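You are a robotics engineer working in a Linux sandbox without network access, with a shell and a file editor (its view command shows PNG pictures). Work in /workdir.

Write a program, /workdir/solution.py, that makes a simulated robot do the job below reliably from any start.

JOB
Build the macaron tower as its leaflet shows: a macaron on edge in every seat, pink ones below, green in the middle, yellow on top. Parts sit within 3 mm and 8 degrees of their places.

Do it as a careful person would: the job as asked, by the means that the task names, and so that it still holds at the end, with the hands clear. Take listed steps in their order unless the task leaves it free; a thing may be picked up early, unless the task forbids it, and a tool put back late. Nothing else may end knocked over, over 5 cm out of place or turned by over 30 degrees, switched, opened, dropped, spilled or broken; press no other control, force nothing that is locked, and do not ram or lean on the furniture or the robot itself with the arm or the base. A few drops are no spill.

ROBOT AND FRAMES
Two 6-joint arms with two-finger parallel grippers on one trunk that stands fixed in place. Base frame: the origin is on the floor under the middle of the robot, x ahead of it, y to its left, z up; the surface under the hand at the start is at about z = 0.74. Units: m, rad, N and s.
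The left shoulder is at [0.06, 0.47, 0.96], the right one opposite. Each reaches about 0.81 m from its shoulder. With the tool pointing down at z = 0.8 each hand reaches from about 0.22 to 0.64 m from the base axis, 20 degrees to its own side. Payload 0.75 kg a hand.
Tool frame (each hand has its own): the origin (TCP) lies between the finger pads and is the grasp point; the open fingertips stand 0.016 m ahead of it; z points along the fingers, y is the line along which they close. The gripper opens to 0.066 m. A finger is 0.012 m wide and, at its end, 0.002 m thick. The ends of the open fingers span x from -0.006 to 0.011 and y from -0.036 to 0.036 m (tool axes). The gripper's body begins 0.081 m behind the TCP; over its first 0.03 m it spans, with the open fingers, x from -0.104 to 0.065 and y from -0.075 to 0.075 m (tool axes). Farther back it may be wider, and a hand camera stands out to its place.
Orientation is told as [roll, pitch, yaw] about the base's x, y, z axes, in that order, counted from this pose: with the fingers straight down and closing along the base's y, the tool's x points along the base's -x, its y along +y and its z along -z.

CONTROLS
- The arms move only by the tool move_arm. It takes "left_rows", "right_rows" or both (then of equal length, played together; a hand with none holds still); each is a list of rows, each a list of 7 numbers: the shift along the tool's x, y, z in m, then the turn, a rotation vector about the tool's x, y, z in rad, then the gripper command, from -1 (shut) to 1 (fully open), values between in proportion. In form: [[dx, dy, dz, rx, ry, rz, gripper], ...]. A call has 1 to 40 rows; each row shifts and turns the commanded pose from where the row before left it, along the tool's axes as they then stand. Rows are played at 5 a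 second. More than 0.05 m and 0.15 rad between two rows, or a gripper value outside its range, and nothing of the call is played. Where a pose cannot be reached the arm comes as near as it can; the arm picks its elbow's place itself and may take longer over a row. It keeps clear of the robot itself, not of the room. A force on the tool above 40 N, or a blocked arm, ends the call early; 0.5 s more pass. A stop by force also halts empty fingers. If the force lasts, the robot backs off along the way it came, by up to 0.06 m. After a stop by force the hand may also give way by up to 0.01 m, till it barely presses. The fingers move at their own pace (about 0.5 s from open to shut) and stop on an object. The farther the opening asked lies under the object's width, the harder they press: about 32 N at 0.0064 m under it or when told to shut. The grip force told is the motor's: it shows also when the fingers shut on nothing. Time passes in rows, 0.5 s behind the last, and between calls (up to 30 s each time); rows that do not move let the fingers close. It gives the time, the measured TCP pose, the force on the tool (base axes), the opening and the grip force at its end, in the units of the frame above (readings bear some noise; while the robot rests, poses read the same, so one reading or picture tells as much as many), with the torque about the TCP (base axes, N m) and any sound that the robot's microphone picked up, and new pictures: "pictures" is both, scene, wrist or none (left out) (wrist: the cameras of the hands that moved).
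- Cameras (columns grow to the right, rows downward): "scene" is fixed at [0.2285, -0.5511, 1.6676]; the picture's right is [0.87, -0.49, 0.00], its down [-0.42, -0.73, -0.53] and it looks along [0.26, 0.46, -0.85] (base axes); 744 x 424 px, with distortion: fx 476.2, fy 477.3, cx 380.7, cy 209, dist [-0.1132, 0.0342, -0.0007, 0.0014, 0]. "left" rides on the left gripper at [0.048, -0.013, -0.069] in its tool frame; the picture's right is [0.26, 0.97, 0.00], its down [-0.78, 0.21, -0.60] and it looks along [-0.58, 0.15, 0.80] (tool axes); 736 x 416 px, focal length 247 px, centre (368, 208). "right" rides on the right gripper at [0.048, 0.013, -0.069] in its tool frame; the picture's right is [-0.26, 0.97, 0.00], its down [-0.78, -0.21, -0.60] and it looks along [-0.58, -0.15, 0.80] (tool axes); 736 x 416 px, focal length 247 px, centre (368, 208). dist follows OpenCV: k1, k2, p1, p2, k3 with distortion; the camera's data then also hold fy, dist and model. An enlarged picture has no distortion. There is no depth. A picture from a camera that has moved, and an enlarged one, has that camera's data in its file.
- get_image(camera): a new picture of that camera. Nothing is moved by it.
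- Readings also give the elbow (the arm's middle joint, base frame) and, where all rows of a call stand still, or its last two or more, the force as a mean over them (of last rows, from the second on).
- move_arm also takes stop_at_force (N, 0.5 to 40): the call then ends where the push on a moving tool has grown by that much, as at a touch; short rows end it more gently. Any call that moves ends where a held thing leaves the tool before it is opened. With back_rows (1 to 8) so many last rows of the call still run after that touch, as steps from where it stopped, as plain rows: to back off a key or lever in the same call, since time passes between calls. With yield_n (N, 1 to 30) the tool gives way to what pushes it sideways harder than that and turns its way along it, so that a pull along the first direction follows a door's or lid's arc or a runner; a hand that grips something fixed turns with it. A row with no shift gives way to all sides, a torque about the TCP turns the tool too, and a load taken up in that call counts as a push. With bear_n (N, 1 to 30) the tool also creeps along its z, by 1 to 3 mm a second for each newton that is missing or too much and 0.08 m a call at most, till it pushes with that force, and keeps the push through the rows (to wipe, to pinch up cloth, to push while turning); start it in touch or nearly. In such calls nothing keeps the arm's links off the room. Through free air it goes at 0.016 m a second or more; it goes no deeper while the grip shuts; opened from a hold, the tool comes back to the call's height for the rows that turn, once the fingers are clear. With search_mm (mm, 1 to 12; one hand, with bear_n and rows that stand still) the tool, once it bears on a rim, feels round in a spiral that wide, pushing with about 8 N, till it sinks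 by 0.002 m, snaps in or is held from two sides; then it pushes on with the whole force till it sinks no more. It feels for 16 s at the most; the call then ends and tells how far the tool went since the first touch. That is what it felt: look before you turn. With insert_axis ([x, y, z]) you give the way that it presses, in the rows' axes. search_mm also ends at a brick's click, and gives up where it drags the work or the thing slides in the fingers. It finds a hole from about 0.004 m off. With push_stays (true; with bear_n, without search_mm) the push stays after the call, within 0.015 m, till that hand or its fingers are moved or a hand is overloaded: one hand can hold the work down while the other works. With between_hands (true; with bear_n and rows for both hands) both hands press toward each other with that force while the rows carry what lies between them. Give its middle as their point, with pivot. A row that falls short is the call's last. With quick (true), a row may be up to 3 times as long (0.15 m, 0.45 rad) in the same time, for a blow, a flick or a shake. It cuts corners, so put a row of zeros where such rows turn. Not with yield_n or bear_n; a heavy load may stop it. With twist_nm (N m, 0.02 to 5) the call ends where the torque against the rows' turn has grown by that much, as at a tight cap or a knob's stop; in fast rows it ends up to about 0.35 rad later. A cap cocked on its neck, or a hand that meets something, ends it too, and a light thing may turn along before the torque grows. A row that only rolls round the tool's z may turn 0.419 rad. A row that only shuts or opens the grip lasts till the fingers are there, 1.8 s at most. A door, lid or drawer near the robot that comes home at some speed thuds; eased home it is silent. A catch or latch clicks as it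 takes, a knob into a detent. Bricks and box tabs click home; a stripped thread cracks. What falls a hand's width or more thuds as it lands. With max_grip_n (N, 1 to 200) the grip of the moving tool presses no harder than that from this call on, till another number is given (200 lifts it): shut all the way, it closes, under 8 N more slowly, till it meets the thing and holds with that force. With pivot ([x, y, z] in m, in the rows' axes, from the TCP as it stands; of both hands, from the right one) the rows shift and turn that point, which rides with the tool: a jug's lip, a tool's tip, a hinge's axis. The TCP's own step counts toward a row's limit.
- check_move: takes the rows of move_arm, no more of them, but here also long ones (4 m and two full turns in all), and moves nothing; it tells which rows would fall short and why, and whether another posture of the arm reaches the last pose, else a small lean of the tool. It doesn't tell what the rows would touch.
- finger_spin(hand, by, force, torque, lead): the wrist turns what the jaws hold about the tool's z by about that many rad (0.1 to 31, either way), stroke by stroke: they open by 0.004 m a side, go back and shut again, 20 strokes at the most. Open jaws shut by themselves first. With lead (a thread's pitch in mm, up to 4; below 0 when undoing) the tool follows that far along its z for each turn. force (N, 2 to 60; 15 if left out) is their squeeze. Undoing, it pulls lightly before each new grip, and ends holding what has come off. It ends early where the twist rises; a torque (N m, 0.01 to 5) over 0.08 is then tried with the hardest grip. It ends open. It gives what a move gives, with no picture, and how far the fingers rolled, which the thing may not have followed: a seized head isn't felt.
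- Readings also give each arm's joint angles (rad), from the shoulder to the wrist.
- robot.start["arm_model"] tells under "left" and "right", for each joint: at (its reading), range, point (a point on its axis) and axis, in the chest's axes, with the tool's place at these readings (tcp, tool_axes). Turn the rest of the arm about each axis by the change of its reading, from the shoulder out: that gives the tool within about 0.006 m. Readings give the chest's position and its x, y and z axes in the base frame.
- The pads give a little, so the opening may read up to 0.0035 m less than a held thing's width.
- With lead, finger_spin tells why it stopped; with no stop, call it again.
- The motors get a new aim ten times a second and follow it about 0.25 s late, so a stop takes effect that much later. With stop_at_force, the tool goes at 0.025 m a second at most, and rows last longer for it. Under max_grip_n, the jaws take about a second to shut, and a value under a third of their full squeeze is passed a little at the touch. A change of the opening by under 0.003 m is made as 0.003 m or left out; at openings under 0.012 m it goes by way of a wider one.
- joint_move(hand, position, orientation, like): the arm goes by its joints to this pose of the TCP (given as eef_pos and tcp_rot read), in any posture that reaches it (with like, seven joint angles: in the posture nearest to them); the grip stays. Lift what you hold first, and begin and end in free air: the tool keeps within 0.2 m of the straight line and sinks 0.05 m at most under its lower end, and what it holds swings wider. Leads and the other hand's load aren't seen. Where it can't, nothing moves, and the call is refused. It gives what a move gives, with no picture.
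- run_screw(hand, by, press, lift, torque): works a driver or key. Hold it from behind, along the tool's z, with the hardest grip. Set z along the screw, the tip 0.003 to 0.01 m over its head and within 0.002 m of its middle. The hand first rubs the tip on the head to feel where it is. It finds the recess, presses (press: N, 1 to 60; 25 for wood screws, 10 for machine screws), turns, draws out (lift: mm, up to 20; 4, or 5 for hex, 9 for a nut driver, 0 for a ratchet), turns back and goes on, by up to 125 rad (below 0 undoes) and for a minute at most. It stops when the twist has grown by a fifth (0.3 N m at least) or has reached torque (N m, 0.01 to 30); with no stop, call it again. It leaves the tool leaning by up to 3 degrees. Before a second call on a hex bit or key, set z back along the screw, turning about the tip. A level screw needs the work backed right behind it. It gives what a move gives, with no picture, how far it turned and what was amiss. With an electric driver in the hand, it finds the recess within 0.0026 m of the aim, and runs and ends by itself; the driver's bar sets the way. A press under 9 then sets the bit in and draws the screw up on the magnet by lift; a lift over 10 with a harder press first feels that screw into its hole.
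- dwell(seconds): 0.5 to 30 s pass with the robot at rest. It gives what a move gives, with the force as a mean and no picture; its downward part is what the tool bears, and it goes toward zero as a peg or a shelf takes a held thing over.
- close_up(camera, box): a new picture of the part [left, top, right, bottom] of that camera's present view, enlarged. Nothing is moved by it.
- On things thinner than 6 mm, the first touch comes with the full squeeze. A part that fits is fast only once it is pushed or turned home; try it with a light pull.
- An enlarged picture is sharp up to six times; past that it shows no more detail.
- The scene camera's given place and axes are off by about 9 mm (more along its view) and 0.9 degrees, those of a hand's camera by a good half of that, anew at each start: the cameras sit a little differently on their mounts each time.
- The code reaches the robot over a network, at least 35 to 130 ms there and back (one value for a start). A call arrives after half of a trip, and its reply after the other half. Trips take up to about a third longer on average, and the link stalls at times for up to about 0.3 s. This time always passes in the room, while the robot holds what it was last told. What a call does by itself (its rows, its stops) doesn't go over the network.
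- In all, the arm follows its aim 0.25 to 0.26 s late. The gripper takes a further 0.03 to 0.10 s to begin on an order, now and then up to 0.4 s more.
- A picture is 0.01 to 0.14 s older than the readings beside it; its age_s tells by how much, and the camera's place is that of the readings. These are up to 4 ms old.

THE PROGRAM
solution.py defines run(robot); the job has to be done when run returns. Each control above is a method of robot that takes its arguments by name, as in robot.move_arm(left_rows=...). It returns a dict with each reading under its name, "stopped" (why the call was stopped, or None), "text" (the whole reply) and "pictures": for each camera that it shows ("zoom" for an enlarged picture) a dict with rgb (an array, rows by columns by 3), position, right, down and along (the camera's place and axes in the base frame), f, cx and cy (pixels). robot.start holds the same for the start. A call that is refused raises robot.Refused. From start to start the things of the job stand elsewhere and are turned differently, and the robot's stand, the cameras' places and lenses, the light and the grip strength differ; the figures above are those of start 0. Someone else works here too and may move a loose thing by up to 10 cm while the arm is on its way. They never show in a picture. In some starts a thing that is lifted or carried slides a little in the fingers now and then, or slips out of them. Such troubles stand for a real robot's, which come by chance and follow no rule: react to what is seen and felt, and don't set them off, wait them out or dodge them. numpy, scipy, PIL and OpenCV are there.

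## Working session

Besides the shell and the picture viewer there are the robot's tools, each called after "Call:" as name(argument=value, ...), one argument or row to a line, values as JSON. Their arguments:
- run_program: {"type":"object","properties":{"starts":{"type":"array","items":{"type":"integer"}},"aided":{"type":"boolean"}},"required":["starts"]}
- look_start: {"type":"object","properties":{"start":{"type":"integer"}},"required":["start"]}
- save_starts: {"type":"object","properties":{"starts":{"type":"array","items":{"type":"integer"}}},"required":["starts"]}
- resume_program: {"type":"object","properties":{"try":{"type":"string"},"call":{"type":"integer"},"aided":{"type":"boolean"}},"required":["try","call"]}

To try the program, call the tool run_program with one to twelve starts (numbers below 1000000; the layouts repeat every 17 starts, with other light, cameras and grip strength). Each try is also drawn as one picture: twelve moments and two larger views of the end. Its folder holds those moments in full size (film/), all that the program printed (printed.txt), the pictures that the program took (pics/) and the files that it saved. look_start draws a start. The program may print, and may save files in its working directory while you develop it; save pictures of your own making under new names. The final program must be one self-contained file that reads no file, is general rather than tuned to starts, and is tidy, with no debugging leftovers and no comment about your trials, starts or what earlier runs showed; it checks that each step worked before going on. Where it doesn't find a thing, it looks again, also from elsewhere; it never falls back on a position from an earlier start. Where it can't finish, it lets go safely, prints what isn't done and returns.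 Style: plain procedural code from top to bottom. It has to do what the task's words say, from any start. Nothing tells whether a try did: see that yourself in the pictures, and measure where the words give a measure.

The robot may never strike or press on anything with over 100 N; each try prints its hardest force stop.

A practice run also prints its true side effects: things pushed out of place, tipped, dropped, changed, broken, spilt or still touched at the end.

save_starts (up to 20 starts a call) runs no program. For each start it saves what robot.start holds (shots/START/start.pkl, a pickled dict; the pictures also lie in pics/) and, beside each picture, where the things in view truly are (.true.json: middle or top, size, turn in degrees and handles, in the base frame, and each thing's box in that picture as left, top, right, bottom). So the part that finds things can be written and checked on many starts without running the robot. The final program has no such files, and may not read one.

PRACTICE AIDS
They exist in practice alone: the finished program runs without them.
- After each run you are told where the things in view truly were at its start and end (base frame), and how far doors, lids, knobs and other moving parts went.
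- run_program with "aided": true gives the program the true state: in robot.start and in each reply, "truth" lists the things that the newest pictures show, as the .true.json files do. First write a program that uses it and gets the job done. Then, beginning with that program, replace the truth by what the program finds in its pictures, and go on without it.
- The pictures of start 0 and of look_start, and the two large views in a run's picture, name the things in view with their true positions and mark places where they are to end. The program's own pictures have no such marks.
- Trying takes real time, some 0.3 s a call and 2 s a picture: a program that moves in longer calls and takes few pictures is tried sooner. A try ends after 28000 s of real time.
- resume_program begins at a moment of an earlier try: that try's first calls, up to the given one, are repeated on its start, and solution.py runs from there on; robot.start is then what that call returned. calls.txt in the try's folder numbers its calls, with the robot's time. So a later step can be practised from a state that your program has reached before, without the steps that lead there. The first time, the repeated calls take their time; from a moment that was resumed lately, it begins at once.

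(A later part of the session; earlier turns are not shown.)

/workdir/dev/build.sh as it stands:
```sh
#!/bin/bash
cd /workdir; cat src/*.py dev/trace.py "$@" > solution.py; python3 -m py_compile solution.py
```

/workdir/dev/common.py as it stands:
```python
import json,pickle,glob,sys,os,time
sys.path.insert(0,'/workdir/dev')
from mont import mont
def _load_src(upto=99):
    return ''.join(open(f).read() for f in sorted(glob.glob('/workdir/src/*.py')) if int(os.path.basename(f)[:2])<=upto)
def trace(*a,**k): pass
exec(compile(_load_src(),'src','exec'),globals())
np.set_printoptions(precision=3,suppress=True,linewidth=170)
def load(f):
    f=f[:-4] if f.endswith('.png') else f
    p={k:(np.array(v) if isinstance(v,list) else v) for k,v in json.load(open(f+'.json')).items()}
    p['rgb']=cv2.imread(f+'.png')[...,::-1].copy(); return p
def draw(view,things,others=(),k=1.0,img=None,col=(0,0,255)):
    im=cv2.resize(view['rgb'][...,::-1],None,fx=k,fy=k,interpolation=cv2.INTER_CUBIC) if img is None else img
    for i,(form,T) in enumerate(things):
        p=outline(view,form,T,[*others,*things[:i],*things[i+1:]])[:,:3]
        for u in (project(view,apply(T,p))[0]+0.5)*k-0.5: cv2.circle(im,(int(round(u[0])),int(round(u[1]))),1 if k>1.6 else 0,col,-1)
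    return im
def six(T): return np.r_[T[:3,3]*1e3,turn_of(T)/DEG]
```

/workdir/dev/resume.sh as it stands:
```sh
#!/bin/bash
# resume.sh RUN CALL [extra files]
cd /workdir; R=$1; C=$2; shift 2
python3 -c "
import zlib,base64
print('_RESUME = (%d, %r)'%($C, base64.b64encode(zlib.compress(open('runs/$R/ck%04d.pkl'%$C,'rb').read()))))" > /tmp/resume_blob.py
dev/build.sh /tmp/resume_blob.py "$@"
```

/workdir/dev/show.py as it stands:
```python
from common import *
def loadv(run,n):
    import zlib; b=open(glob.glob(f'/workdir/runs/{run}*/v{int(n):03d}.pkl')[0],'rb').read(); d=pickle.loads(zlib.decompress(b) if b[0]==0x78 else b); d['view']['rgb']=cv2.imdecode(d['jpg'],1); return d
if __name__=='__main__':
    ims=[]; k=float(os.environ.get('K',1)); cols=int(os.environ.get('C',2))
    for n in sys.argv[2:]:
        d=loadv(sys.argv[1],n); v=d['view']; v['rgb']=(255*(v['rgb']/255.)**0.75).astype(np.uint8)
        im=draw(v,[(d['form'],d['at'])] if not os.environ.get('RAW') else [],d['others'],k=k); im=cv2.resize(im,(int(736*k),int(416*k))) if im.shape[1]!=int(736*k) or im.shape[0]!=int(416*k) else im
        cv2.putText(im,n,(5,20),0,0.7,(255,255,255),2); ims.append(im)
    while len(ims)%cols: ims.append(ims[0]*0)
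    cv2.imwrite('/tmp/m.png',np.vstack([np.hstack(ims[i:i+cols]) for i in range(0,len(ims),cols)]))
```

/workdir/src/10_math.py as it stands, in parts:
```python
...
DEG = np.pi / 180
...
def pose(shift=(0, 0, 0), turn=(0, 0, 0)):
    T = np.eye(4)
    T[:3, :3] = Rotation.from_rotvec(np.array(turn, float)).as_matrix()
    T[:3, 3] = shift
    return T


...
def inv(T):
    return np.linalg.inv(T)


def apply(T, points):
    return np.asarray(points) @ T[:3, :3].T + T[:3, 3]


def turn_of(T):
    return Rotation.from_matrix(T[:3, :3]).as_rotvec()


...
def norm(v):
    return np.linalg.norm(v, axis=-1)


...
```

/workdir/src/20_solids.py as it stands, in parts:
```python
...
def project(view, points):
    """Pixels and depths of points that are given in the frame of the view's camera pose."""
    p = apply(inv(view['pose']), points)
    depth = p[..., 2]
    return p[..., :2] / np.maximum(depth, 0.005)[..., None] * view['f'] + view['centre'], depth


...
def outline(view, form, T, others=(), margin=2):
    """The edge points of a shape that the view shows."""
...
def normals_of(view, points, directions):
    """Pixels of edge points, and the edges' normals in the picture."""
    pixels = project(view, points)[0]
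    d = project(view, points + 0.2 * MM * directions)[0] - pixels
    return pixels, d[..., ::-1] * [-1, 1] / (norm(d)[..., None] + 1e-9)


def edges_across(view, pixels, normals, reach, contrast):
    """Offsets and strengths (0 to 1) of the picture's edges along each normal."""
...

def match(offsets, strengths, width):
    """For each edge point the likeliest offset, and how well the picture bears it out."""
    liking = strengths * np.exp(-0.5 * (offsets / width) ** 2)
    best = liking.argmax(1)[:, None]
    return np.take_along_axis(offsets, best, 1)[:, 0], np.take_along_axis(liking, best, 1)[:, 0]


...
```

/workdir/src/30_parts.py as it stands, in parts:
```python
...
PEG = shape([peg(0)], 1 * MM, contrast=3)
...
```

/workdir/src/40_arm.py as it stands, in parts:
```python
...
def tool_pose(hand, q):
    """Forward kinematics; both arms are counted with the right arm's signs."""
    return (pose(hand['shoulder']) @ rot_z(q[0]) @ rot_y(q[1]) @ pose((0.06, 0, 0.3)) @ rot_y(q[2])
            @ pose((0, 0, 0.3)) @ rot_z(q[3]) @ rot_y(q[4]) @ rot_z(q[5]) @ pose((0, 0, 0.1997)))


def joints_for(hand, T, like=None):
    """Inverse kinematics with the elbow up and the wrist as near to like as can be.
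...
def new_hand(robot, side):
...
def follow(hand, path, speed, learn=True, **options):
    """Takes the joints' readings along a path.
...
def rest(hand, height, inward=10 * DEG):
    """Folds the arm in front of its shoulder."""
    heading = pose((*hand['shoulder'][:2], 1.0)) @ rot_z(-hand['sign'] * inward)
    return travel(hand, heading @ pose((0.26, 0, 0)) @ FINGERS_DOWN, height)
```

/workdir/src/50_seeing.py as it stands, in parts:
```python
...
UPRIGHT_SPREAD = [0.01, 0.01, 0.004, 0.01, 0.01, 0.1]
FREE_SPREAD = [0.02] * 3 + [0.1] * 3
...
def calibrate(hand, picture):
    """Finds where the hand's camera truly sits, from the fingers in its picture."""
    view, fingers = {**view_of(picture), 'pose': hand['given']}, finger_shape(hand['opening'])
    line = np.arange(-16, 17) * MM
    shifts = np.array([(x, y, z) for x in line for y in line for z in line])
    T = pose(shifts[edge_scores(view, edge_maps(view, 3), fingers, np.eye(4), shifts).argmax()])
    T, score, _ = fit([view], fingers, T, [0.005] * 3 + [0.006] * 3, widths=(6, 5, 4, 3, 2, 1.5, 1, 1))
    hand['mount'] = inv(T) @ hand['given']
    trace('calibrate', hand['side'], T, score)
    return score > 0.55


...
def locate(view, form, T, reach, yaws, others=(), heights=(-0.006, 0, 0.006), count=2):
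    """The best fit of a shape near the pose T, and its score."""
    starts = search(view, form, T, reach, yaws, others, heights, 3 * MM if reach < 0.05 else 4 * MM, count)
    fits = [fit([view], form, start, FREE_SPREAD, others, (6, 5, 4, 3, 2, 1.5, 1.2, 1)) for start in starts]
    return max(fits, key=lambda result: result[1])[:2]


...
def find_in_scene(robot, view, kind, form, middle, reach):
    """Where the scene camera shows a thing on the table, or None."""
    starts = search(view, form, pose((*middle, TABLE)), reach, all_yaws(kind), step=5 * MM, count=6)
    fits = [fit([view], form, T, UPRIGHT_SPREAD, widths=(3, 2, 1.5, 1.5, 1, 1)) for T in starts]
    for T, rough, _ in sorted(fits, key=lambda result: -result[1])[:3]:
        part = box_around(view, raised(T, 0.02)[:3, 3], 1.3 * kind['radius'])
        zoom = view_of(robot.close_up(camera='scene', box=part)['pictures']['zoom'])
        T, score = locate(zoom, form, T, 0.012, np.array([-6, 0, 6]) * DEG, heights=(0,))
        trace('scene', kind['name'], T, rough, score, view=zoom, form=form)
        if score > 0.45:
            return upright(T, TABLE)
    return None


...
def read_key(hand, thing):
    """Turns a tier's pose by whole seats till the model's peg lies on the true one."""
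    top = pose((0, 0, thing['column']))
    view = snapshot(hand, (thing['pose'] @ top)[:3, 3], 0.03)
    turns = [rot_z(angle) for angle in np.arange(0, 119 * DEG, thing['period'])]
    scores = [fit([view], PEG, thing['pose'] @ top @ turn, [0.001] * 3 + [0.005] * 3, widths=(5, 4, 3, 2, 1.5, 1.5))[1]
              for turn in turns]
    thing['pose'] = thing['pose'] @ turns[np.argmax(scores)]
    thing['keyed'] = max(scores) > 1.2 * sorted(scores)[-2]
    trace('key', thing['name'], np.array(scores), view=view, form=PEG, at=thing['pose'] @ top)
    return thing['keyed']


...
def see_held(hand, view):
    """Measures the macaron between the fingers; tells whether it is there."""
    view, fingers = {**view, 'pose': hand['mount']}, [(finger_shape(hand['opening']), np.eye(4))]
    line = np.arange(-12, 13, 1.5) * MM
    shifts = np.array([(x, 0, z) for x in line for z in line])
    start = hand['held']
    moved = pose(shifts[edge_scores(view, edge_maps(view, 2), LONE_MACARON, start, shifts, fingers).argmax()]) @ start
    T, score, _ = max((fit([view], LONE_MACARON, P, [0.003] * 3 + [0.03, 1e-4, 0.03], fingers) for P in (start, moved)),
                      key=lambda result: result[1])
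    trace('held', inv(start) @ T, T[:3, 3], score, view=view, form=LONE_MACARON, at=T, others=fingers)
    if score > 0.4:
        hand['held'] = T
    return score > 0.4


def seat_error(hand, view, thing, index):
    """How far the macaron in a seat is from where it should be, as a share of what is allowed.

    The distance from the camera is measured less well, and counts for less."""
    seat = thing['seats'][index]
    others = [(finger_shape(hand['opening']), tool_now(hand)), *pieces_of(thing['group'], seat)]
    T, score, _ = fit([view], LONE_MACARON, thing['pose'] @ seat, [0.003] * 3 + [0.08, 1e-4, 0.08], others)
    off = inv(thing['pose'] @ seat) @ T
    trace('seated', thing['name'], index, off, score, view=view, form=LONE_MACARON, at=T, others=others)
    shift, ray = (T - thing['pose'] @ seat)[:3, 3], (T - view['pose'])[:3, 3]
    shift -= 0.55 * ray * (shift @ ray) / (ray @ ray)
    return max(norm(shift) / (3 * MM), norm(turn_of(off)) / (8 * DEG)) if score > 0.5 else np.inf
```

View /tmp/m.png

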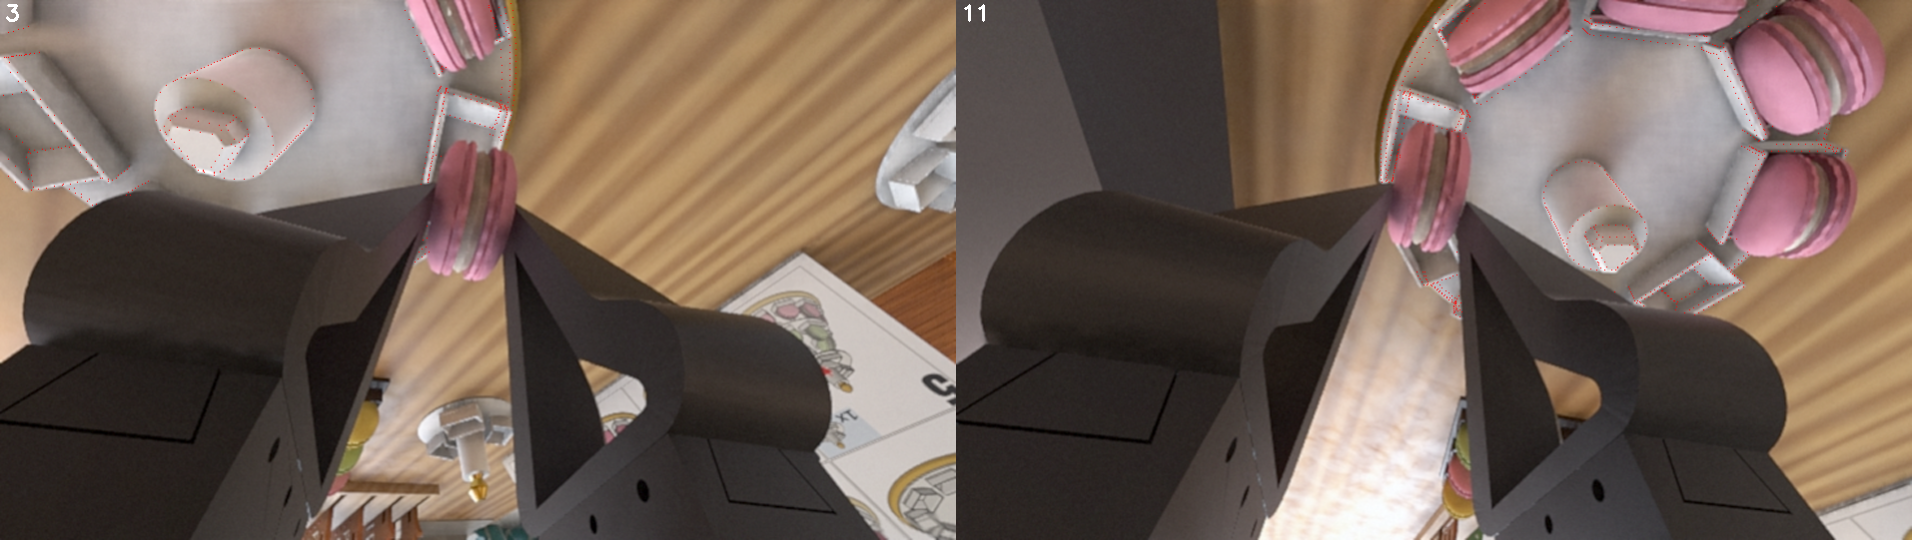

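```bash
cd /workdir && cp src/20_solids.py dev/old_solids.py && python3 - <<'EOF'
p='src/20_solids.py'; s=open(p).read()
a=s.index('def match(')
s=s[:a]+'''def match_table(offsets, strengths, grid, width):
    """For each edge point and each offset of the grid: the likeliest edge near it, and how well that bears it out."""
    strongest = np.argsort(-strengths, axis=1)[:, :8]
    offsets, strengths = (np.take_along_axis(values, strongest, 1) for values in (offsets, strengths))
    best = (strengths[:, None] * np.exp(-0.5 * ((offsets[:, None] - grid[:, None]) / width) ** 2)).argmax(2)
    return np.take_along_axis(offsets, best, 1), np.take_along_axis(strengths, best, 1)


def stepped(T, step):
    """The pose T moved by a shift and a turn about its own axes."""
    return T @ pose(step[:3], step[3:])


def fit(view, form, T, spread, others=(), scatters=(4, 2, 0), blur=1):
    """Pulls a shape's edges onto the picture's edges; spread tells how far each of its six freedoms may go.

    Each round starts from many poses, scattered by so many pixels, and keeps the best.
    Gives the pose and the share of the outline that was found."""
    start, stiffness, dice = T, np.diag(1 / np.array(spread, float) ** 2), np.random.default_rng(0)
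    for scatter in scatters:
        edges = outline(view, form, T, others)
        if len(edges) < 10:
            return T, 0
        points, weights, numbers = edges[:, :3], edges[:, 13], np.arange(len(edges))
        pixels, normals = normals_of(view, apply(T, points), edges[:, 3:6] @ T[:3, :3].T)
        J = np.array([((project(view, apply(stepped(T, step), points))[0] - pixels) * normals).sum(1)
                      for step in np.eye(6) * 1e-5]).T / 1e-5
        reach = int(2.5 * scatter + 3 * blur)
        found, grid = edges_across(view, pixels, normals, reach, edges[:, 14]), np.arange(-reach, reach + 0.1, 0.5)
        gone = np.r_[(inv(start) @ T)[:3, 3], turn_of(inv(start) @ T)]
        cloud = inv(stiffness + 6 * J.T @ (J * weights[:, None]) / weights.sum() / (scatter + 0.01) ** 2)
        steps = dice.normal(size=(1 + int(20 * scatter), 6)) @ np.linalg.cholesky(cloud).T
        steps[0] = 0
        for width in np.array((2, 1.4, 1) if scatter else (1,)) * blur:
            offsets, strengths = match_table(*found, grid, width)
            for _ in range(4):
                moved = steps @ J.T
                k = (2 * (moved + reach)).round().astype(int).clip(0, len(grid) - 1)
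                liking = weights * strengths[numbers, k] * np.exp(-0.5 * ((offsets[numbers, k] - moved) / width) ** 2)
                A = stiffness + (liking @ (J[:, :, None] * J[:, None]).reshape(-1, 36)).reshape(-1, 6, 6) / width ** 2
                b = (liking * offsets[numbers, k]) @ J / width ** 2 - stiffness @ gone
                steps = np.linalg.solve(A, b[..., None])[..., 0]
        best = (liking.sum(1) - 0.5 * ((gone + steps) ** 2 @ stiffness.diagonal())).argmax()
        T, score = stepped(T, steps[best]), liking[best].sum() / (weights.sum() + 3)
    return T, score

'''
open(p,'w').write(s)
p='src/50_seeing.py'; s=open(p).read()
s=s.replace("T, score, _ = fit([view], fingers, T, [0.005] * 3 + [0.006] * 3, widths=(6, 5, 4, 3, 2, 1.5, 1, 1))","T, score = fit(view, fingers, T, [0.005] * 3 + [0.006] * 3)")
s=s.replace("""    fits = [fit([view], form, start, FREE_SPREAD, others, (6, 5, 4, 3, 2, 1.5, 1.2, 1)) for start in starts]
    return max(fits, key=lambda result: result[1])[:2]""","""    return max((fit(view, form, start, FREE_SPREAD, others, (6, 4, 2, 0)) for start in starts), key=lambda result: result[1])""")
s=s.replace("fit([view], form, T, UPRIGHT_SPREAD, widths=(3, 2, 1.5, 1.5, 1, 1))","fit(view, form, T, UPRIGHT_SPREAD, scatters=(2, 0))").replace("for T, rough, _ in sorted","for T, rough in sorted")
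s=s.replace("fit([view], PEG, thing['pose'] @ top @ turn, [0.001] * 3 + [0.005] * 3, widths=(5, 4, 3, 2, 1.5, 1.5))[1]","fit(view, PEG, thing['pose'] @ top @ turn, [0.001] * 3 + [0.005] * 3, blur=1.5)[1]")
s=s.replace("T, score, _ = max((fit([view], LONE","T, score = max((fit(view, LONE").replace("T, score, _ = fit([view], LONE","T, score = fit(view, LONE")
open(p,'w').write(s)
EOF
grep -n "fit(\[" src/*.py; cd dev; cat > t_loc.py <<'EOF'
from show import *
import re
rng=np.random.default_rng(1)
for run in sys.argv[1:]:
  for line in open(glob.glob(f'/workdir/runs/{run}*/printed.txt')[0]):
    if ' look ' not in line: continue
    n=line.split()[-1][1:]; d=loadv(run,n); v=d['view']; d['form']['edges']=d['form']['edges'].astype(float); res=[]; t0=time.time()
    tool=v['pose']
    for k in range(4):
        T0=tool@pose(rng.normal(size=3)*0.003,rng.normal(size=3)*0.015)@inv(tool)@d['at']
        res.append(locate(v,d['form'],T0,0.018,np.array([-4,0,4])*DEG,d['others']))
    best=max(res,key=lambda r:r[1])[0]; P=inv(v['pose']); tip=v['pose']@np.array([0,0,0.12,1])
    dev=lambda T: norm((T@inv(best)@tip-tip)[:3])*1e3
    print(run,n,line.split()[3],'old %s %.1f |'%(line.split()[-2],dev(d['at'])),' '.join('%.3f %.1f |'%(s,dev(T)) for T,s in res),'%.2fs'%((time.time()-t0)/4))
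EOF
export OMP_NUM_THREADS=1; python3 t_loc.py 017 016 015
```

```text
017 001 rack old 0.6743 0.0 | 0.672 0.0 | 0.674 0.0 | 0.673 0.0 | 0.674 0.0 | 0.41s
017 002 rack old 0.6406 0.0 | 0.643 0.0 | 0.641 0.0 | 0.640 0.0 | 0.641 0.0 | 0.40s
017 003 base old 0.5518 2.6 | 0.709 0.0 | 0.708 0.0 | 0.708 0.0 | 0.708 0.0 | 0.67s
017 005 base old 0.6442 0.3 | 0.671 0.0 | 0.673 0.0 | 0.672 0.0 | 0.672 0.0 | 0.62s
017 007 base old 0.6873 0.1 | 0.689 0.0 | 0.688 0.0 | 0.688 0.0 | 0.690 0.0 | 0.77s
017 009 rack old 0.6096 1.1 | 0.627 0.0 | 0.628 0.0 | 0.628 0.0 | 0.627 0.0 | 0.47s
017 010 rack old 0.6183 0.8 | 0.648 0.0 | 0.648 0.0 | 0.648 0.0 | 0.648 0.0 | 0.45s
017 011 base old 0.4935 4.3 | 0.664 0.0 | 0.665 0.0 | 0.665 0.0 | 0.664 0.0 | 0.91s
016 001 rack old 0.6863 0.0 | 0.687 0.0 | 0.687 0.0 | 0.687 0.0 | 0.687 0.0 | 0.62s
016 002 rack old 0.661 0.0 | 0.661 0.0 | 0.661 0.0 | 0.661 0.0 | 0.661 0.0 | 0.44s
016 003 base old 0.6832 0.0 | 0.685 0.0 | 0.684 0.0 | 0.684 0.0 | 0.683 0.0 | 0.81s
016 005 base old 0.6801 0.0 | 0.683 0.0 | 0.684 0.0 | 0.682 0.0 | 0.684 0.0 | 0.83s
016 007 base old 0.6843 0.0 | 0.685 0.0 | 0.685 0.0 | 0.685 0.0 | 0.685 0.0 | 0.84s
016 009 base old 0.641 0.1 | 0.642 0.0 | 0.642 0.0 | 0.641 0.0 | 0.641 0.0 | 0.88s
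016 011 rack old 0.6733 0.1 | 0.676 0.0 | 0.676 0.0 | 0.677 0.0 | 0.676 0.0 | 0.46s
016 012 rack old 0.7017 0.0 | 0.703 0.0 | 0.703 0.0 | 0.703 0.0 | 0.703 0.0 | 0.41s
016 013 base old 0.6922 0.0 | 0.690 0.0 | 0.692 0.0 | 0.692 0.0 | 0.690 0.0 | 0.63s
016 015 base old 0.6775 0.0 | 0.678 0.0 | 0.678 0.0 | 0.678 0.0 | 0.678 0.0 | 0.53s
016 017 base old 0.6956 0.0 | 0.696 0.0 | 0.697 0.0 | 0.698 0.0 | 0.696 0.0 | 0.79s
016 019 rack old 0.6674 0.2 | 0.668 0.1 | 0.669 0.0 | 0.668 0.1 | 0.668 0.1 | 0.54s
016 020 rack old 0.6742 0.1 | 0.688 0.0 | 0.687 0.0 | 0.688 0.0 | 0.688 0.0 | 0.56s
016 021 base old 0.6778 0.1 | 0.677 0.0 | 0.676 0.0 | 0.677 0.0 | 0.676 0.0 | 1.15s
016 023 base old 0.6286 0.0 | 0.629 0.0 | 0.628 0.0 | 0.627 0.0 | 0.627 0.0 | 0.96s
016 025 base old 0.6413 0.1 | 0.645 0.0 | 0.644 0.1 | 0.643 0.0 | 0.644 0.0 | 1.01s
016 027 rack old 0.6738 0.0 | 0.673 0.0 | 0.673 0.0 | 0.672 0.0 | 0.672 0.0 | 0.46s
016 028 rack old 0.6121 0.0 | 0.612 0.0 | 0.612 0.0 | 0.612 0.0 | 0.612 0.0 | 0.40s
016 029 base old 0.5636 2.1 | 0.695 0.0 | 0.695 0.0 | 0.692 0.0 | 0.695 0.0 | 0.64s
016 031 base old 0.6479 0.2 | 0.678 0.0 | 0.678 0.0 | 0.678 0.0 | 0.677 0.0 | 0.65s
016 033 base old 0.6679 0.1 | 0.669 0.0 | 0.672 0.0 | 0.669 0.0 | 0.672 0.0 | 0.79s
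015 006 rack old 0.7243 0.1 | 0.725 0.0 | 0.725 0.0 | 0.724 0.0 | 0.724 0.0 | 0.60s
015 007 rack old 0.8023 0.1 | 0.801 0.0 | 0.801 0.0 | 0.801 0.0 | 0.801 0.0 | 0.59s
015 008 base old 0.6686 0.2 | 0.671 0.0 | 0.670 0.0 | 0.671 0.0 | 0.670 0.1 | 1.28s
015 009 base old 0.6689 0.0 | 0.670 0.0 | 0.670 0.0 | 0.670 0.0 | 0.670 0.0 | 0.99s
015 010 base old 0.6404 0.9 | 0.648 1.3 | 0.653 0.0 | 0.653 0.0 | 0.653 0.0 | 1.18s
015 011 base old 0.6236 1.2 | 0.649 0.0 | 0.648 0.0 | 0.648 0.0 | 0.648 0.0 | 1.17s
015 012 base old 0.5682 4.1 | 0.691 0.2 | 0.691 0.0 | 0.691 0.1 | 0.691 0.1 | 1.62s
015 013 base old 0.6845 0.1 | 0.685 0.0 | 0.686 0.0 | 0.685 0.0 | 0.686 0.0 | 1.86s
015 015 rack old 0.6596 0.0 | 0.661 0.0 | 0.661 0.0 | 0.661 0.0 | 0.661 0.0 | 0.73s
015 016 rack old 0.6473 0.0 | 0.647 0.0 | 0.648 0.0 | 0.648 0.0 | 0.647 0.0 | 0.70s
015 017 base old 0.6644 0.0 | 0.666 0.0 | 0.666 0.0 | 0.666 0.0 | 0.666 0.0 | 1.19s
```

```bash
cd /workdir; dev/resume.sh 017_start4 176
```

```text
(no output)
```

Call:
resume_program(
  try="017_start4",
  call=176,
  aided=true,
)

```text
start 4: the program ran to its end; ended at 1175 s after 517 calls; force stops 0; side effects: tower yellow3 is still touched; picture: runs/018_start4/film.png
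truly, at the start (base frame, m): tower base middle [0.535, 0.028, 0.78], turned 102.0 degrees; middle tier middle [0.739, 0.259, 0.774], turned 90.0 degrees; top tier middle [0.616, -0.228, 0.779], turned -131.0 degrees; macaron middle [0.384, 0.33, 0.768], turned 169.0 degrees; macaron middle [0.364, 0.228, 0.768], turned 169.0 degrees; macaron middle [0.419, 0.271, 0.768], turned 169.0 degrees; macaron middle [0.474, 0.313, 0.768], turned 169.0 degrees; macaron middle [0.464, 0.262, 0.768], turned 169.0 degrees; macaron middle [0.392, -0.273, 0.768], turned -170.0 degrees; macaron middle [0.428, -0.214, 0.768], turned -170.0 degrees; macaron middle [0.446, -0.316, 0.768], turned -170.0 degrees; macaron middle [0.491, -0.309, 0.768], turned -170.0 degrees; macaron middle [0.374, 0.279, 0.768], turned 169.0 degrees; macaron middle [0.41, 0.22, 0.768], turned 169.0 degrees; macaron middle [0.455, 0.211, 0.768], turned 169.0 degrees; macaron middle [0.383, -0.222, 0.768], turned -170.0 degrees
truly, at the end (base frame, m): tower base middle [0.348, 0.006, 0.78], turned 110.0 degrees; middle tier middle [0.349, 0.007, 0.842], turned 110.0 degrees; top tier middle [0.349, 0.007, 0.903], turned -129.0 degrees; macaron middle [0.387, 0.073, 0.779], turned 81.0 degrees; macaron middle [0.335, 0.082, 0.779], turned 127.0 degrees; macaron middle [0.289, 0.056, 0.779], turned 152.0 degrees; macaron middle [0.271, 0.006, 0.779], turned -166.0 degrees; macaron middle [0.421, 0.033, 0.778], turned 20.0 degrees; macaron middle [0.421, -0.02, 0.778], turned 43.0 degrees; macaron middle [0.388, -0.061, 0.779], turned -34.0 degrees; macaron middle [0.289, -0.044, 0.779], turned 170.0 degrees; macaron middle [0.335, -0.07, 0.779], turned -81.0 degrees; macaron middle [0.33, 0.057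, 0.834], turned 110.0 degrees; macaron middle [0.383, 0.048, 0.834], turned 50.0 degrees; macaron middle [0.296, 0.016, 0.834], turned 170.0 degrees; macaron middle [0.401, -0.002, 0.835], turned -38.0 degrees
.5 0.7 -0.0 | 0.0 -0.2 0.1] 
 618 1051s grip 0.0408 
 620 1053s way 0.4457 
 622 1058s look top tier [0.2 0.3 -3.9 | 1.2 -0.4 -0.6] 0.628 v127
 622 1058s held [-0.4 -0.7 -3.4 | 1.1 -0.0 -0.1] [0.005 0.    0.017] 0.7961 v128
 622 1058s miss [0.4 4.2 -23.8 | 0.3 -1.4 -1.2] 
 627 1066s look top tier [-0.2 -0.2 0.0 | 0.2 0.0 -0.0] 0.6144 v129
 627 1066s held [0.2 0.3 1.1 | -3.4 0.0 0.6] [0.004 0.    0.016] 0.8047 v130
 627 1066s miss [-0.6 -0.6 -1.6 | 0.1 3.3 -0.8] 
 632 1074s look top tier [-0.1 0.2 0.1 | -0.0 0.1 -0.3] 0.6104 v131
 632 1074s held [0.0 0.2 -0.4 | -0.6 -0.0 -0.0] [0.004 0.    0.017] 0.8134 v132
 632 1074s miss [-1.4 -0.8 0.9 | 0.2 0.6 -0.3] 
 636 1082s end [0.5 0.9 1.4 | 0.2 0.3 -0.0] 
 640 1086s look top tier [0.1 -0.0 0.3 | 0.1 -0.0 0.2] 0.6168 v133
 640 1086s seated top tier 1 [0.0 -1.1 -0.2 | 1.0 0.0 0.2] 0.8164 v134
 641 1093s ===== yellow right 0 0 
 641 1093s way 0.2869 
 644 1099s look rack [1.1 4.5 4.3 | 2.1 1.0 0.2] 0.7336 v135
 644 1099s miss [2.5 -1.0 -21.3 | 1.6 1.9 0.7] 
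 647 1103s look rack [0.1 0.3 0.2 | 0.1 0.0 -0.1] 0.7333 v136
 647 1103s miss [-2.1 -2.2 0.5 | 0.2 0.0 -0.4] 
 651 1109s end [-1.2 -0.8 -0.3 | 0.1 -0.1 -0.2] 
 652 1111s grip 0.0408 
 654 1113s way 0.3829 
 656 1118s look top tier [2.5 -11.3 0.1 | -3.5 1.1 -0.6] 0.7178 v137
 656 1118s held [-0.0 -2.1 0.4 | -1.1 -0.0 -0.8] [0.006 0.    0.014] 0.7083 v138
 656 1118s miss [1.8 6.3 -20.2 | -1.3 -1.4 0.6] 
 661 1126s look top tier [-0.2 -0.0 0.2 | 0.1 0.1 0.1] 0.6996 v139
 661 1126s held [0.1 0.1 -0.3 | -1.1 0.0 -0.5] [ 0.006 -0.     0.014] 0.6039 v140
 661 1126s miss [-1.2 -0.5 2.8 | 0.1 1.3 0.4] 
 667 1136s end [-1.2 1.7 -6.1 | -0.6 -0.6 0.0] 
 671 1140s look top tier [0.0 -0.1 0.1 | -0.0 0.0 0.2] 0.737 v141
 671 1140s seated top tier 0 [0.3 -1.0 -0.2 | -1.8 -0.0 1.1] 0.6787 v142
 671 1140s ===== yellow right 8 2 
 671 1140s way 0.2866 
 674 1147s look rack [-5.6 3.3 3.3 | 2.7 4.6 1.2] 0.767 v143
 674 1147s miss [-4.1 -0.4 -25.6 | 5.3 2.1 1.2] 
 679 1154s look rack [-0.6 2.5 -3.7 | 0.6 -2.6 -1.1] 0.7124 v144
 679 1154s miss [-0.7 -4.7 -0.6 | -2.4 0.3 -0.9] 
 684 1160s look rack [0.0 -0.6 0.1 | -0.2 -0.1 -0.1] 0.6992 v145
 684 1160s miss [-2.8 -1.5 -1.7 | 0.2 -0.5 -0.1] 
 689 1167s end [-1.1 -0.8 -3.1 | 0.3 -0.1 0.1] 
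 690 1169s grip 0.0408 
 692 1171s way 0.5241 
 693 1175s !!! None ['right hand out of reach, approached as far as the arm can: row 15 (row 15: the arm is stretched; short by 0.011 m and 0.017 rad)'] 
Not done: the yellow macarons
real 968 s, cpu 153 s
```

```bash
cd /workdir && awk '/##### the middle/,/##### the green/' runs/018_start4/printed.txt | cut -c1-170; awk '/##### the top/,/##### the yellow/' runs/018_start4/printed.txt | cut -c1-170; grep -E "seated| end " runs/018_start4/printed.txt | cut -c1-120
```

```text
 324  550s ##### the middle tier 
 327  554s look middle tier [-20.5 15.0 2.7 | 0.0 -0.2 0.9] 0.7221 v041
 328  554s key middle tier [0.729 0.498] v042
 328  554s way 0.954 
 331  564s look middle tier [0.6 2.3 -0.7 | 0.4 0.1 0.3] 0.7276 v043
 331  564s miss [5.0 -4.2 -33.7 | 1.0 0.6 0.1] 
 336  571s look middle tier [0.1 0.7 0.2 | 0.1 0.1 -0.0] 0.7469 v044
 336  571s miss [2.0 1.4 0.1 | 0.0 0.1 0.3] 
 342  580s end [-1.1 0.8 -0.4 | -0.2 0.2 -0.1] 
 343  581s grip 0.0275 
 348  588s look base [-3.2 4.1 -0.3 | 0.8 1.7 -0.2] 0.6181 v045
 350  601s look base [0.1 -0.7 -0.4 | -0.4 0.2 -0.1] 0.5787 v046
 350  601s watch [4.4 -4.2 -1.9 | 0.3 -1.5 0.4] 0.7629 v047
 350  601s miss [8.2 -6.6 24.1 | -0.3 -2.9 -0.3] 
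 355  609s look base [-0.1 -0.0 -0.1 | -0.1 -0.0 -0.0] 0.5848 v048
 355  609s watch [-0.4 -0.1 0.4 | 0.1 -0.1 -0.2] 0.751 v049
 355  609s miss [-1.4 0.1 1.0 | 0.1 -0.2 -0.0] 
 358  616s down [-1.9 -1.4 -1.6 | 0.4 -0.1 -0.4] [-0.6, 3.6, 1.7] 
 359  616s look base [0.0 -0.2 -0.1 | -0.1 0.0 0.0] 0.5949 v050
 359  616s watch [0.3 0.2 0.1 | 0.0 0.0 -0.0] 0.7549 v051
 359  616s off [1.0 -1.7 13.6 | -0.5 -0.2 0.0] 
 360  620s down [-1.0 -0.2 -0.8 | 0.2 0.1 0.2] [0.6, -1.8, 2.1] 
 361  620s look base [0.0 0.0 0.0 | 0.0 -0.0 0.0] 0.5816 v052
 361  620s watch [-0.2 -0.0 -0.3 | 0.1 -0.1 0.1] 0.7479 v053
 361  620s off [0.1 -0.1 7.0 | 0.1 0.1 -0.2] 
 362  623s down [-0.1 0.3 -0.2 | -0.3 0.1 0.2] [-0.1, 3.9, 1.7] 
 363  623s look base [0.0 0.0 -0.1 | -0.0 0.0 0.0] 0.5782 v054
 363  623s watch [0.2 0.1 0.3 | 0.0 -0.0 -0.1] 0.7518 v055
 363  623s off [-0.2 0.6 0.3 | 0.4 0.1 -0.0] 
 369  635s look base [-0.1 0.1 0.1 | 0.1 -0.0 -0.0] 0.5934 v056
 369  635s watch [-0.7 -0.0 0.2 | 0.3 -0.2 0.0] 0.7708 v057
 369  635s off [-0.5 0.2 0.2 | 0.3 -0.2 0.0] 
 370  641s ##### the green macarons 
 555  933s ##### the top tier 
 558  937s look top tier [-9.7 21.9 0.5 | 1.6 0.0 0.0] 0.7813 v108
 558  937s way 0.3087 
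 561  946s look top tier [1.5 0.3 -2.4 | -0.3 0.3 -0.7] 0.7836 v109
 561  946s miss [0.2 1.1 -34.4 | -0.4 -0.2 -0.7] 
 566  953s look top tier [0.1 -0.2 0.1 | 0.0 0.0 -0.0] 0.7847 v110
 566  953s miss [0.7 1.4 2.1 | -0.2 0.1 -0.2] 
 571  960s end [0.1 -0.2 -1.8 | 0.1 0.2 -0.2] 
 572  962s grip 0.0282 
 577  968s look middle tier [-4.5 4.0 0.7 | -0.2 -0.6 -0.9] 0.5471 v111
 579  982s look middle tier [-0.1 0.1 0.3 | 0.0 0.1 0.0] 0.5711 v112
 579  982s watch [-5.0 9.1 -0.9 | 1.3 0.6 0.4] 0.7049 v113
 579  982s miss [0.8 13.3 24.8 | 2.0 -0.3 0.2] 
 584  992s look middle tier [-0.2 0.1 0.3 | -0.0 0.0 -0.1] 0.5662 v114
 584  992s watch [0.5 0.1 -0.2 | -0.0 -0.1 0.2] 0.6839 v115
 584  992s miss [-0.6 -1.0 -1.7 | -0.5 0.1 0.2] 
 589 1001s down [-1.0 0.7 -0.1 | -0.1 -0.2 0.0] [5.2, 8.6, -0.5] 
 590 1001s look middle tier [-0.1 -0.0 0.0 | -0.0 0.0 0.0] 0.56 v116
 590 1001s watch [-0.5 0.2 0.3 | 0.1 0.1 -0.1] 0.7006 v117
 590 1001s off [-0.0 1.6 11.7 | 0.3 -0.0 -0.1] 
 591 1005s down [-1.8 0.8 -3.4 | -0.3 -0.3 -0.0] [-0.2, -0.5, 2.9] 
 592 1005s look middle tier [-0.1 0.2 0.1 | -0.2 0.1 -0.1] 0.5585 v118
 592 1005s watch [0.6 0.6 -0.4 | 0.2 -0.1 0.1] 0.6914 v119
 592 1005s off [-0.0 1.2 9.7 | 0.7 -0.1 0.1] 
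 593 1008s down [-1.6 0.5 -2.7 | -0.3 -0.3 -0.1] [-1.1, -0.9, 1.0] 
 594 1008s look middle tier [0.1 0.1 0.0 | -0.0 0.1 -0.1] 0.5499 v120
 594 1008s watch [0.6 0.5 0.1 | -0.1 0.0 0.1] 0.6826 v121
 594 1008s off [-0.1 0.8 3.1 | 0.6 -0.1 0.2] 
 600 1020s look middle tier [0.1 -0.2 -0.4 | 0.1 -0.0 0.0] 0.5736 v122
 600 1020s watch [0.1 -0.4 -0.3 | 0.1 -0.1 0.2] 0.7287 v123
 600 1020s off [0.0 0.2 -0.3 | 0.1 -0.1 0.2] 
 601 1026s ##### the yellow macarons 
 185  335s end [0.1 -1.3 0.0 | 0.2 0.2 0.1] 
 199  358s end [-0.5 0.8 -0.3 | -0.1 -0.1 0.2] 
 203  362s seated base 4 [0.2 -0.8 0.8 | 1.8 -0.0 -0.4] 0.799 v008
 215  383s end [0.6 -0.6 0.5 | 0.1 0.2 -0.0] 
 229  405s end [-0.4 1.2 -1.6 | -0.1 -0.1 -0.1] 
 233  409s seated base 8 [0.1 -1.0 -0.1 | -1.2 -0.0 0.6] 0.8167 v016
 245  428s end [0.4 0.6 -0.3 | -0.1 0.1 -0.1] 
 261  455s end [-1.8 0.7 -1.9 | -0.1 -0.1 -0.1] 
 265  458s seated base 5 [-0.6 -0.7 0.4 | 1.4 -0.0 0.2] 0.8177 v024
 277  479s end [-0.4 0.6 0.5 | 0.1 0.2 0.2] 
 291  500s end [-0.7 0.1 -0.4 | 0.0 -0.0 -0.1] 
 295  503s seated base 7 [0.6 -0.9 1.1 | -0.6 -0.0 0.4] 0.8252 v032
 306  520s end [1.5 0.2 1.5 | 0.1 0.4 -0.1] 
 319  541s end [-1.0 0.8 -0.2 | -0.0 -0.1 0.0] 
 323  545s seated base 6 [0.3 -1.1 0.9 | -0.5 -0.0 0.3] 0.8476 v040
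 342  580s end [-1.1 0.8 -0.4 | -0.2 0.2 -0.1] 
 383  659s end [0.7 -0.3 1.6 | 0.1 0.0 0.0] 
 396  680s end [0.1 -0.8 -1.7 | -0.0 0.1 0.0] 
 400  684s seated middle tier 2 [-0.2 -1.1 0.3 | -0.1 0.0 0.1] 0.7607 v065
 413  704s end [-0.5 -0.2 -0.6 | 0.1 0.3 0.1] 
 427  726s end [1.1 -0.5 0.1 | 0.2 -0.2 0.1] 
 431  730s seated middle tier 1 [-0.7 -0.7 1.1 | 0.5 0.0 -0.3] 0.7895 v073
 444  750s end [0.1 0.3 -0.3 | 0.0 0.1 -0.0] 
 458  774s end [0.2 -0.7 -0.3 | 0.1 0.0 0.0] 
 462  777s seated middle tier 3 [-0.4 -0.7 0.7 | 0.9 0.0 0.4] 0.7501 v081
 475  801s end [0.3 1.4 0.2 | -0.3 -0.1 -0.5] 
 493  830s end [-0.2 -0.3 -1.4 | -0.0 -0.1 0.3] 
 497  834s seated middle tier 0 [0.2 -0.9 0.6 | -0.2 -0.0 0.2] 0.7856 v091
 508  852s end [0.0 -0.4 -0.7 | 0.1 0.0 0.1] 
 520  875s end [-0.4 0.8 -2.0 | -0.2 -0.1 0.1] 
 524  878s seated middle tier 4 [-1.4 -0.7 2.9 | -1.7 -0.0 -0.7] 0.7637 v099
 535  898s end [0.2 -0.1 -0.8 | 0.0 -0.0 0.1] 
 550  923s end [0.6 0.4 2.7 | 0.0 -0.1 -0.1] 
 554  927s seated middle tier 5 [1.0 -0.9 1.3 | -0.4 -0.0 0.0] 0.8399 v107
 571  960s end [0.1 -0.2 -1.8 | 0.1 0.2 -0.2] 
 617 1049s end [-1.5 0.7 -0.0 | 0.0 -0.2 0.1] 
 636 1082s end [0.5 0.9 1.4 | 0.2 0.3 -0.0] 
 640 1086s seated top tier 1 [0.0 -1.1 -0.2 | 1.0 0.0 0.2] 0.8164 v134
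 651 1109s end [-1.2 -0.8 -0.3 | 0.1 -0.1 -0.2] 
 667 1136s end [-1.2 1.7 -6.1 | -0.6 -0.6 0.0] 
 671 1140s seated top tier 0 [0.3 -1.0 -0.2 | -1.8 -0.0 1.1] 0.6787 v142
 689 1167s end [-1.1 -0.8 -3.1 | 0.3 -0.1 0.1] 
```

View /workdir/runs/018_start4/film.png

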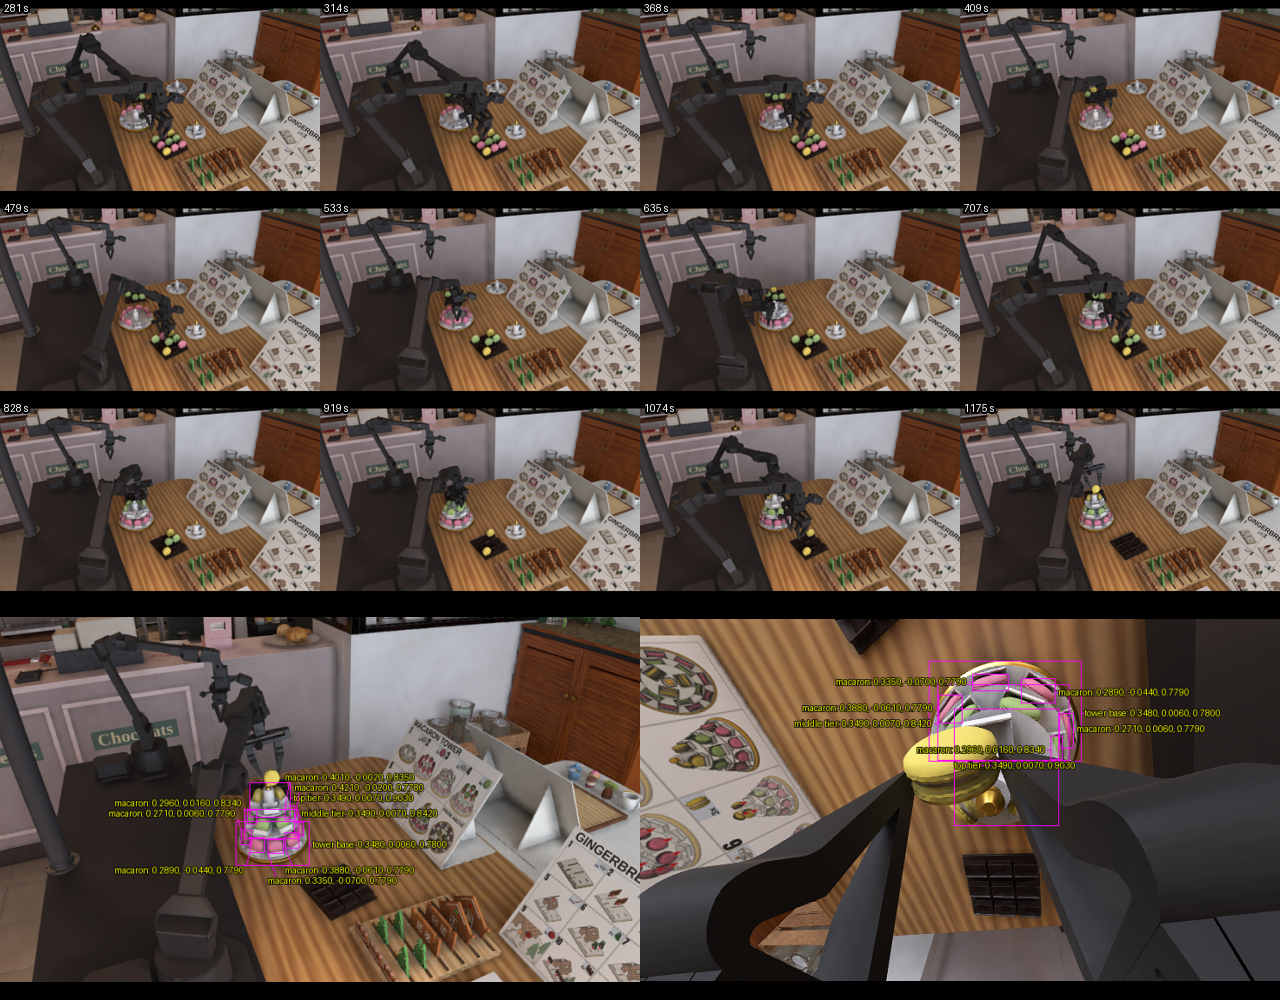

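```bash
cd /workdir; tail -3 runs/018_start4/calls.txt | cut -c1-300; ls runs/018_start4 | grep -v -E "^v[0-9]|^ck" ; ls runs/018_start4/pics | tail -3; du -sh runs/018_start4; grep -rn "stretched" runs/*/printed.txt | cut -c1-260 | head; python3 -c "
import pickle
d=pickle.load(open('shots/4/start.pkl','rb')); print(d['arm_model']['right'])"
```

```text
691 1170.0 s move_arm
692 1171.1 s move_arm
693 1174.9 s move_arm
calls.txt
film
film.png
pics
printed.txt
solution.py
739_right.png
744_right.json
744_right.png
118M	runs/018_start4
runs/018_start4/printed.txt:320: 693 1175s !!! None ['right hand out of reach, approached as far as the arm can: row 15 (row 15: the arm is stretched; short by 0.011 m and 0.017 rad)'] 
{'at': [0.87895, 0.148, 0.0, 1.30219, -0.00105, 1.71182, 0.87458], 'range': [[-3.05433, 3.05433], [-1.81514, 1.22173], [0.0, 0.0], [0.03491, 3.10669], [-3.05433, 3.05433], [-1.8326, 2.19911], [-3.05433, 3.05433]], 'point': [[0.06, -0.47, -0.048], [0.06, -0.47, 0.0], [0.06, -0.47, 0.0], [0.1258, -0.3906, 0.2879], [0.2525, -0.2377, 0.312], [0.3158, -0.1613, 0.324], [0.3145, -0.163, 0.2193]], 'axis': [[0.0, 0.0, 1.0], [-0.77, 0.638, 0.0], [0.0, 0.0, 0.0], [-0.77, 0.638, 0.0], [0.6334, 0.7644, 0.1203], [-0.77, 0.6381, -0.001], [-0.0123, -0.0164, -0.9998]], 'slides': [False, False, False, False, False, False, False], 'tcp': [0.3134, -0.1645, 0.1243], 'tool_axes': [[-0.9999, -0.0033, 0.0116], [-0.0035, 0.9999, -0.0164], [-0.0116, -0.0164, -0.9998]]}
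```

```bash
cd /workdir && cat > dev/e10.py <<'EOF'
def run(robot):
    print('t0', time.time())
    hand = new_hand(robot, 'right')
    for lift in (0.5, 1.0):
      for el in (0.9, 0.7, 0.6, 0.55, 0.5, 0.45, 0.4, 0.3, 0.22):
        q = np.array([0.8, lift, el, 0.1, min(2.1, np.pi - lift - el), 0.5])
        step = inv(hand['command']) @ tool_pose(hand, q)
        r = robot.check_move(right_rows=[[*step[:3, 3].tolist(), *turn_of(step).tolist(), 1.0]])
        print(lift, el, r['text'][:200].replace('\n', ' '))
    rest(hand, 1.0)
    for el in (0.7, 0.6, 0.5, 0.45, 0.4, 0.35, 0.3):
        q = np.array([0.3, 0.75, el, 0.1, 1.6, 0.5])
        ok = follow(hand, [q], 0.2); print(el, ok, hand['q'], joints_for(hand, hand['command'], q), [l for l in hand['reply']['text'].split('\n') if 'reach' in l])
    print('t1', time.time())
EOF
dev/build.sh dev/e10.py
```

```text
(no output)
```

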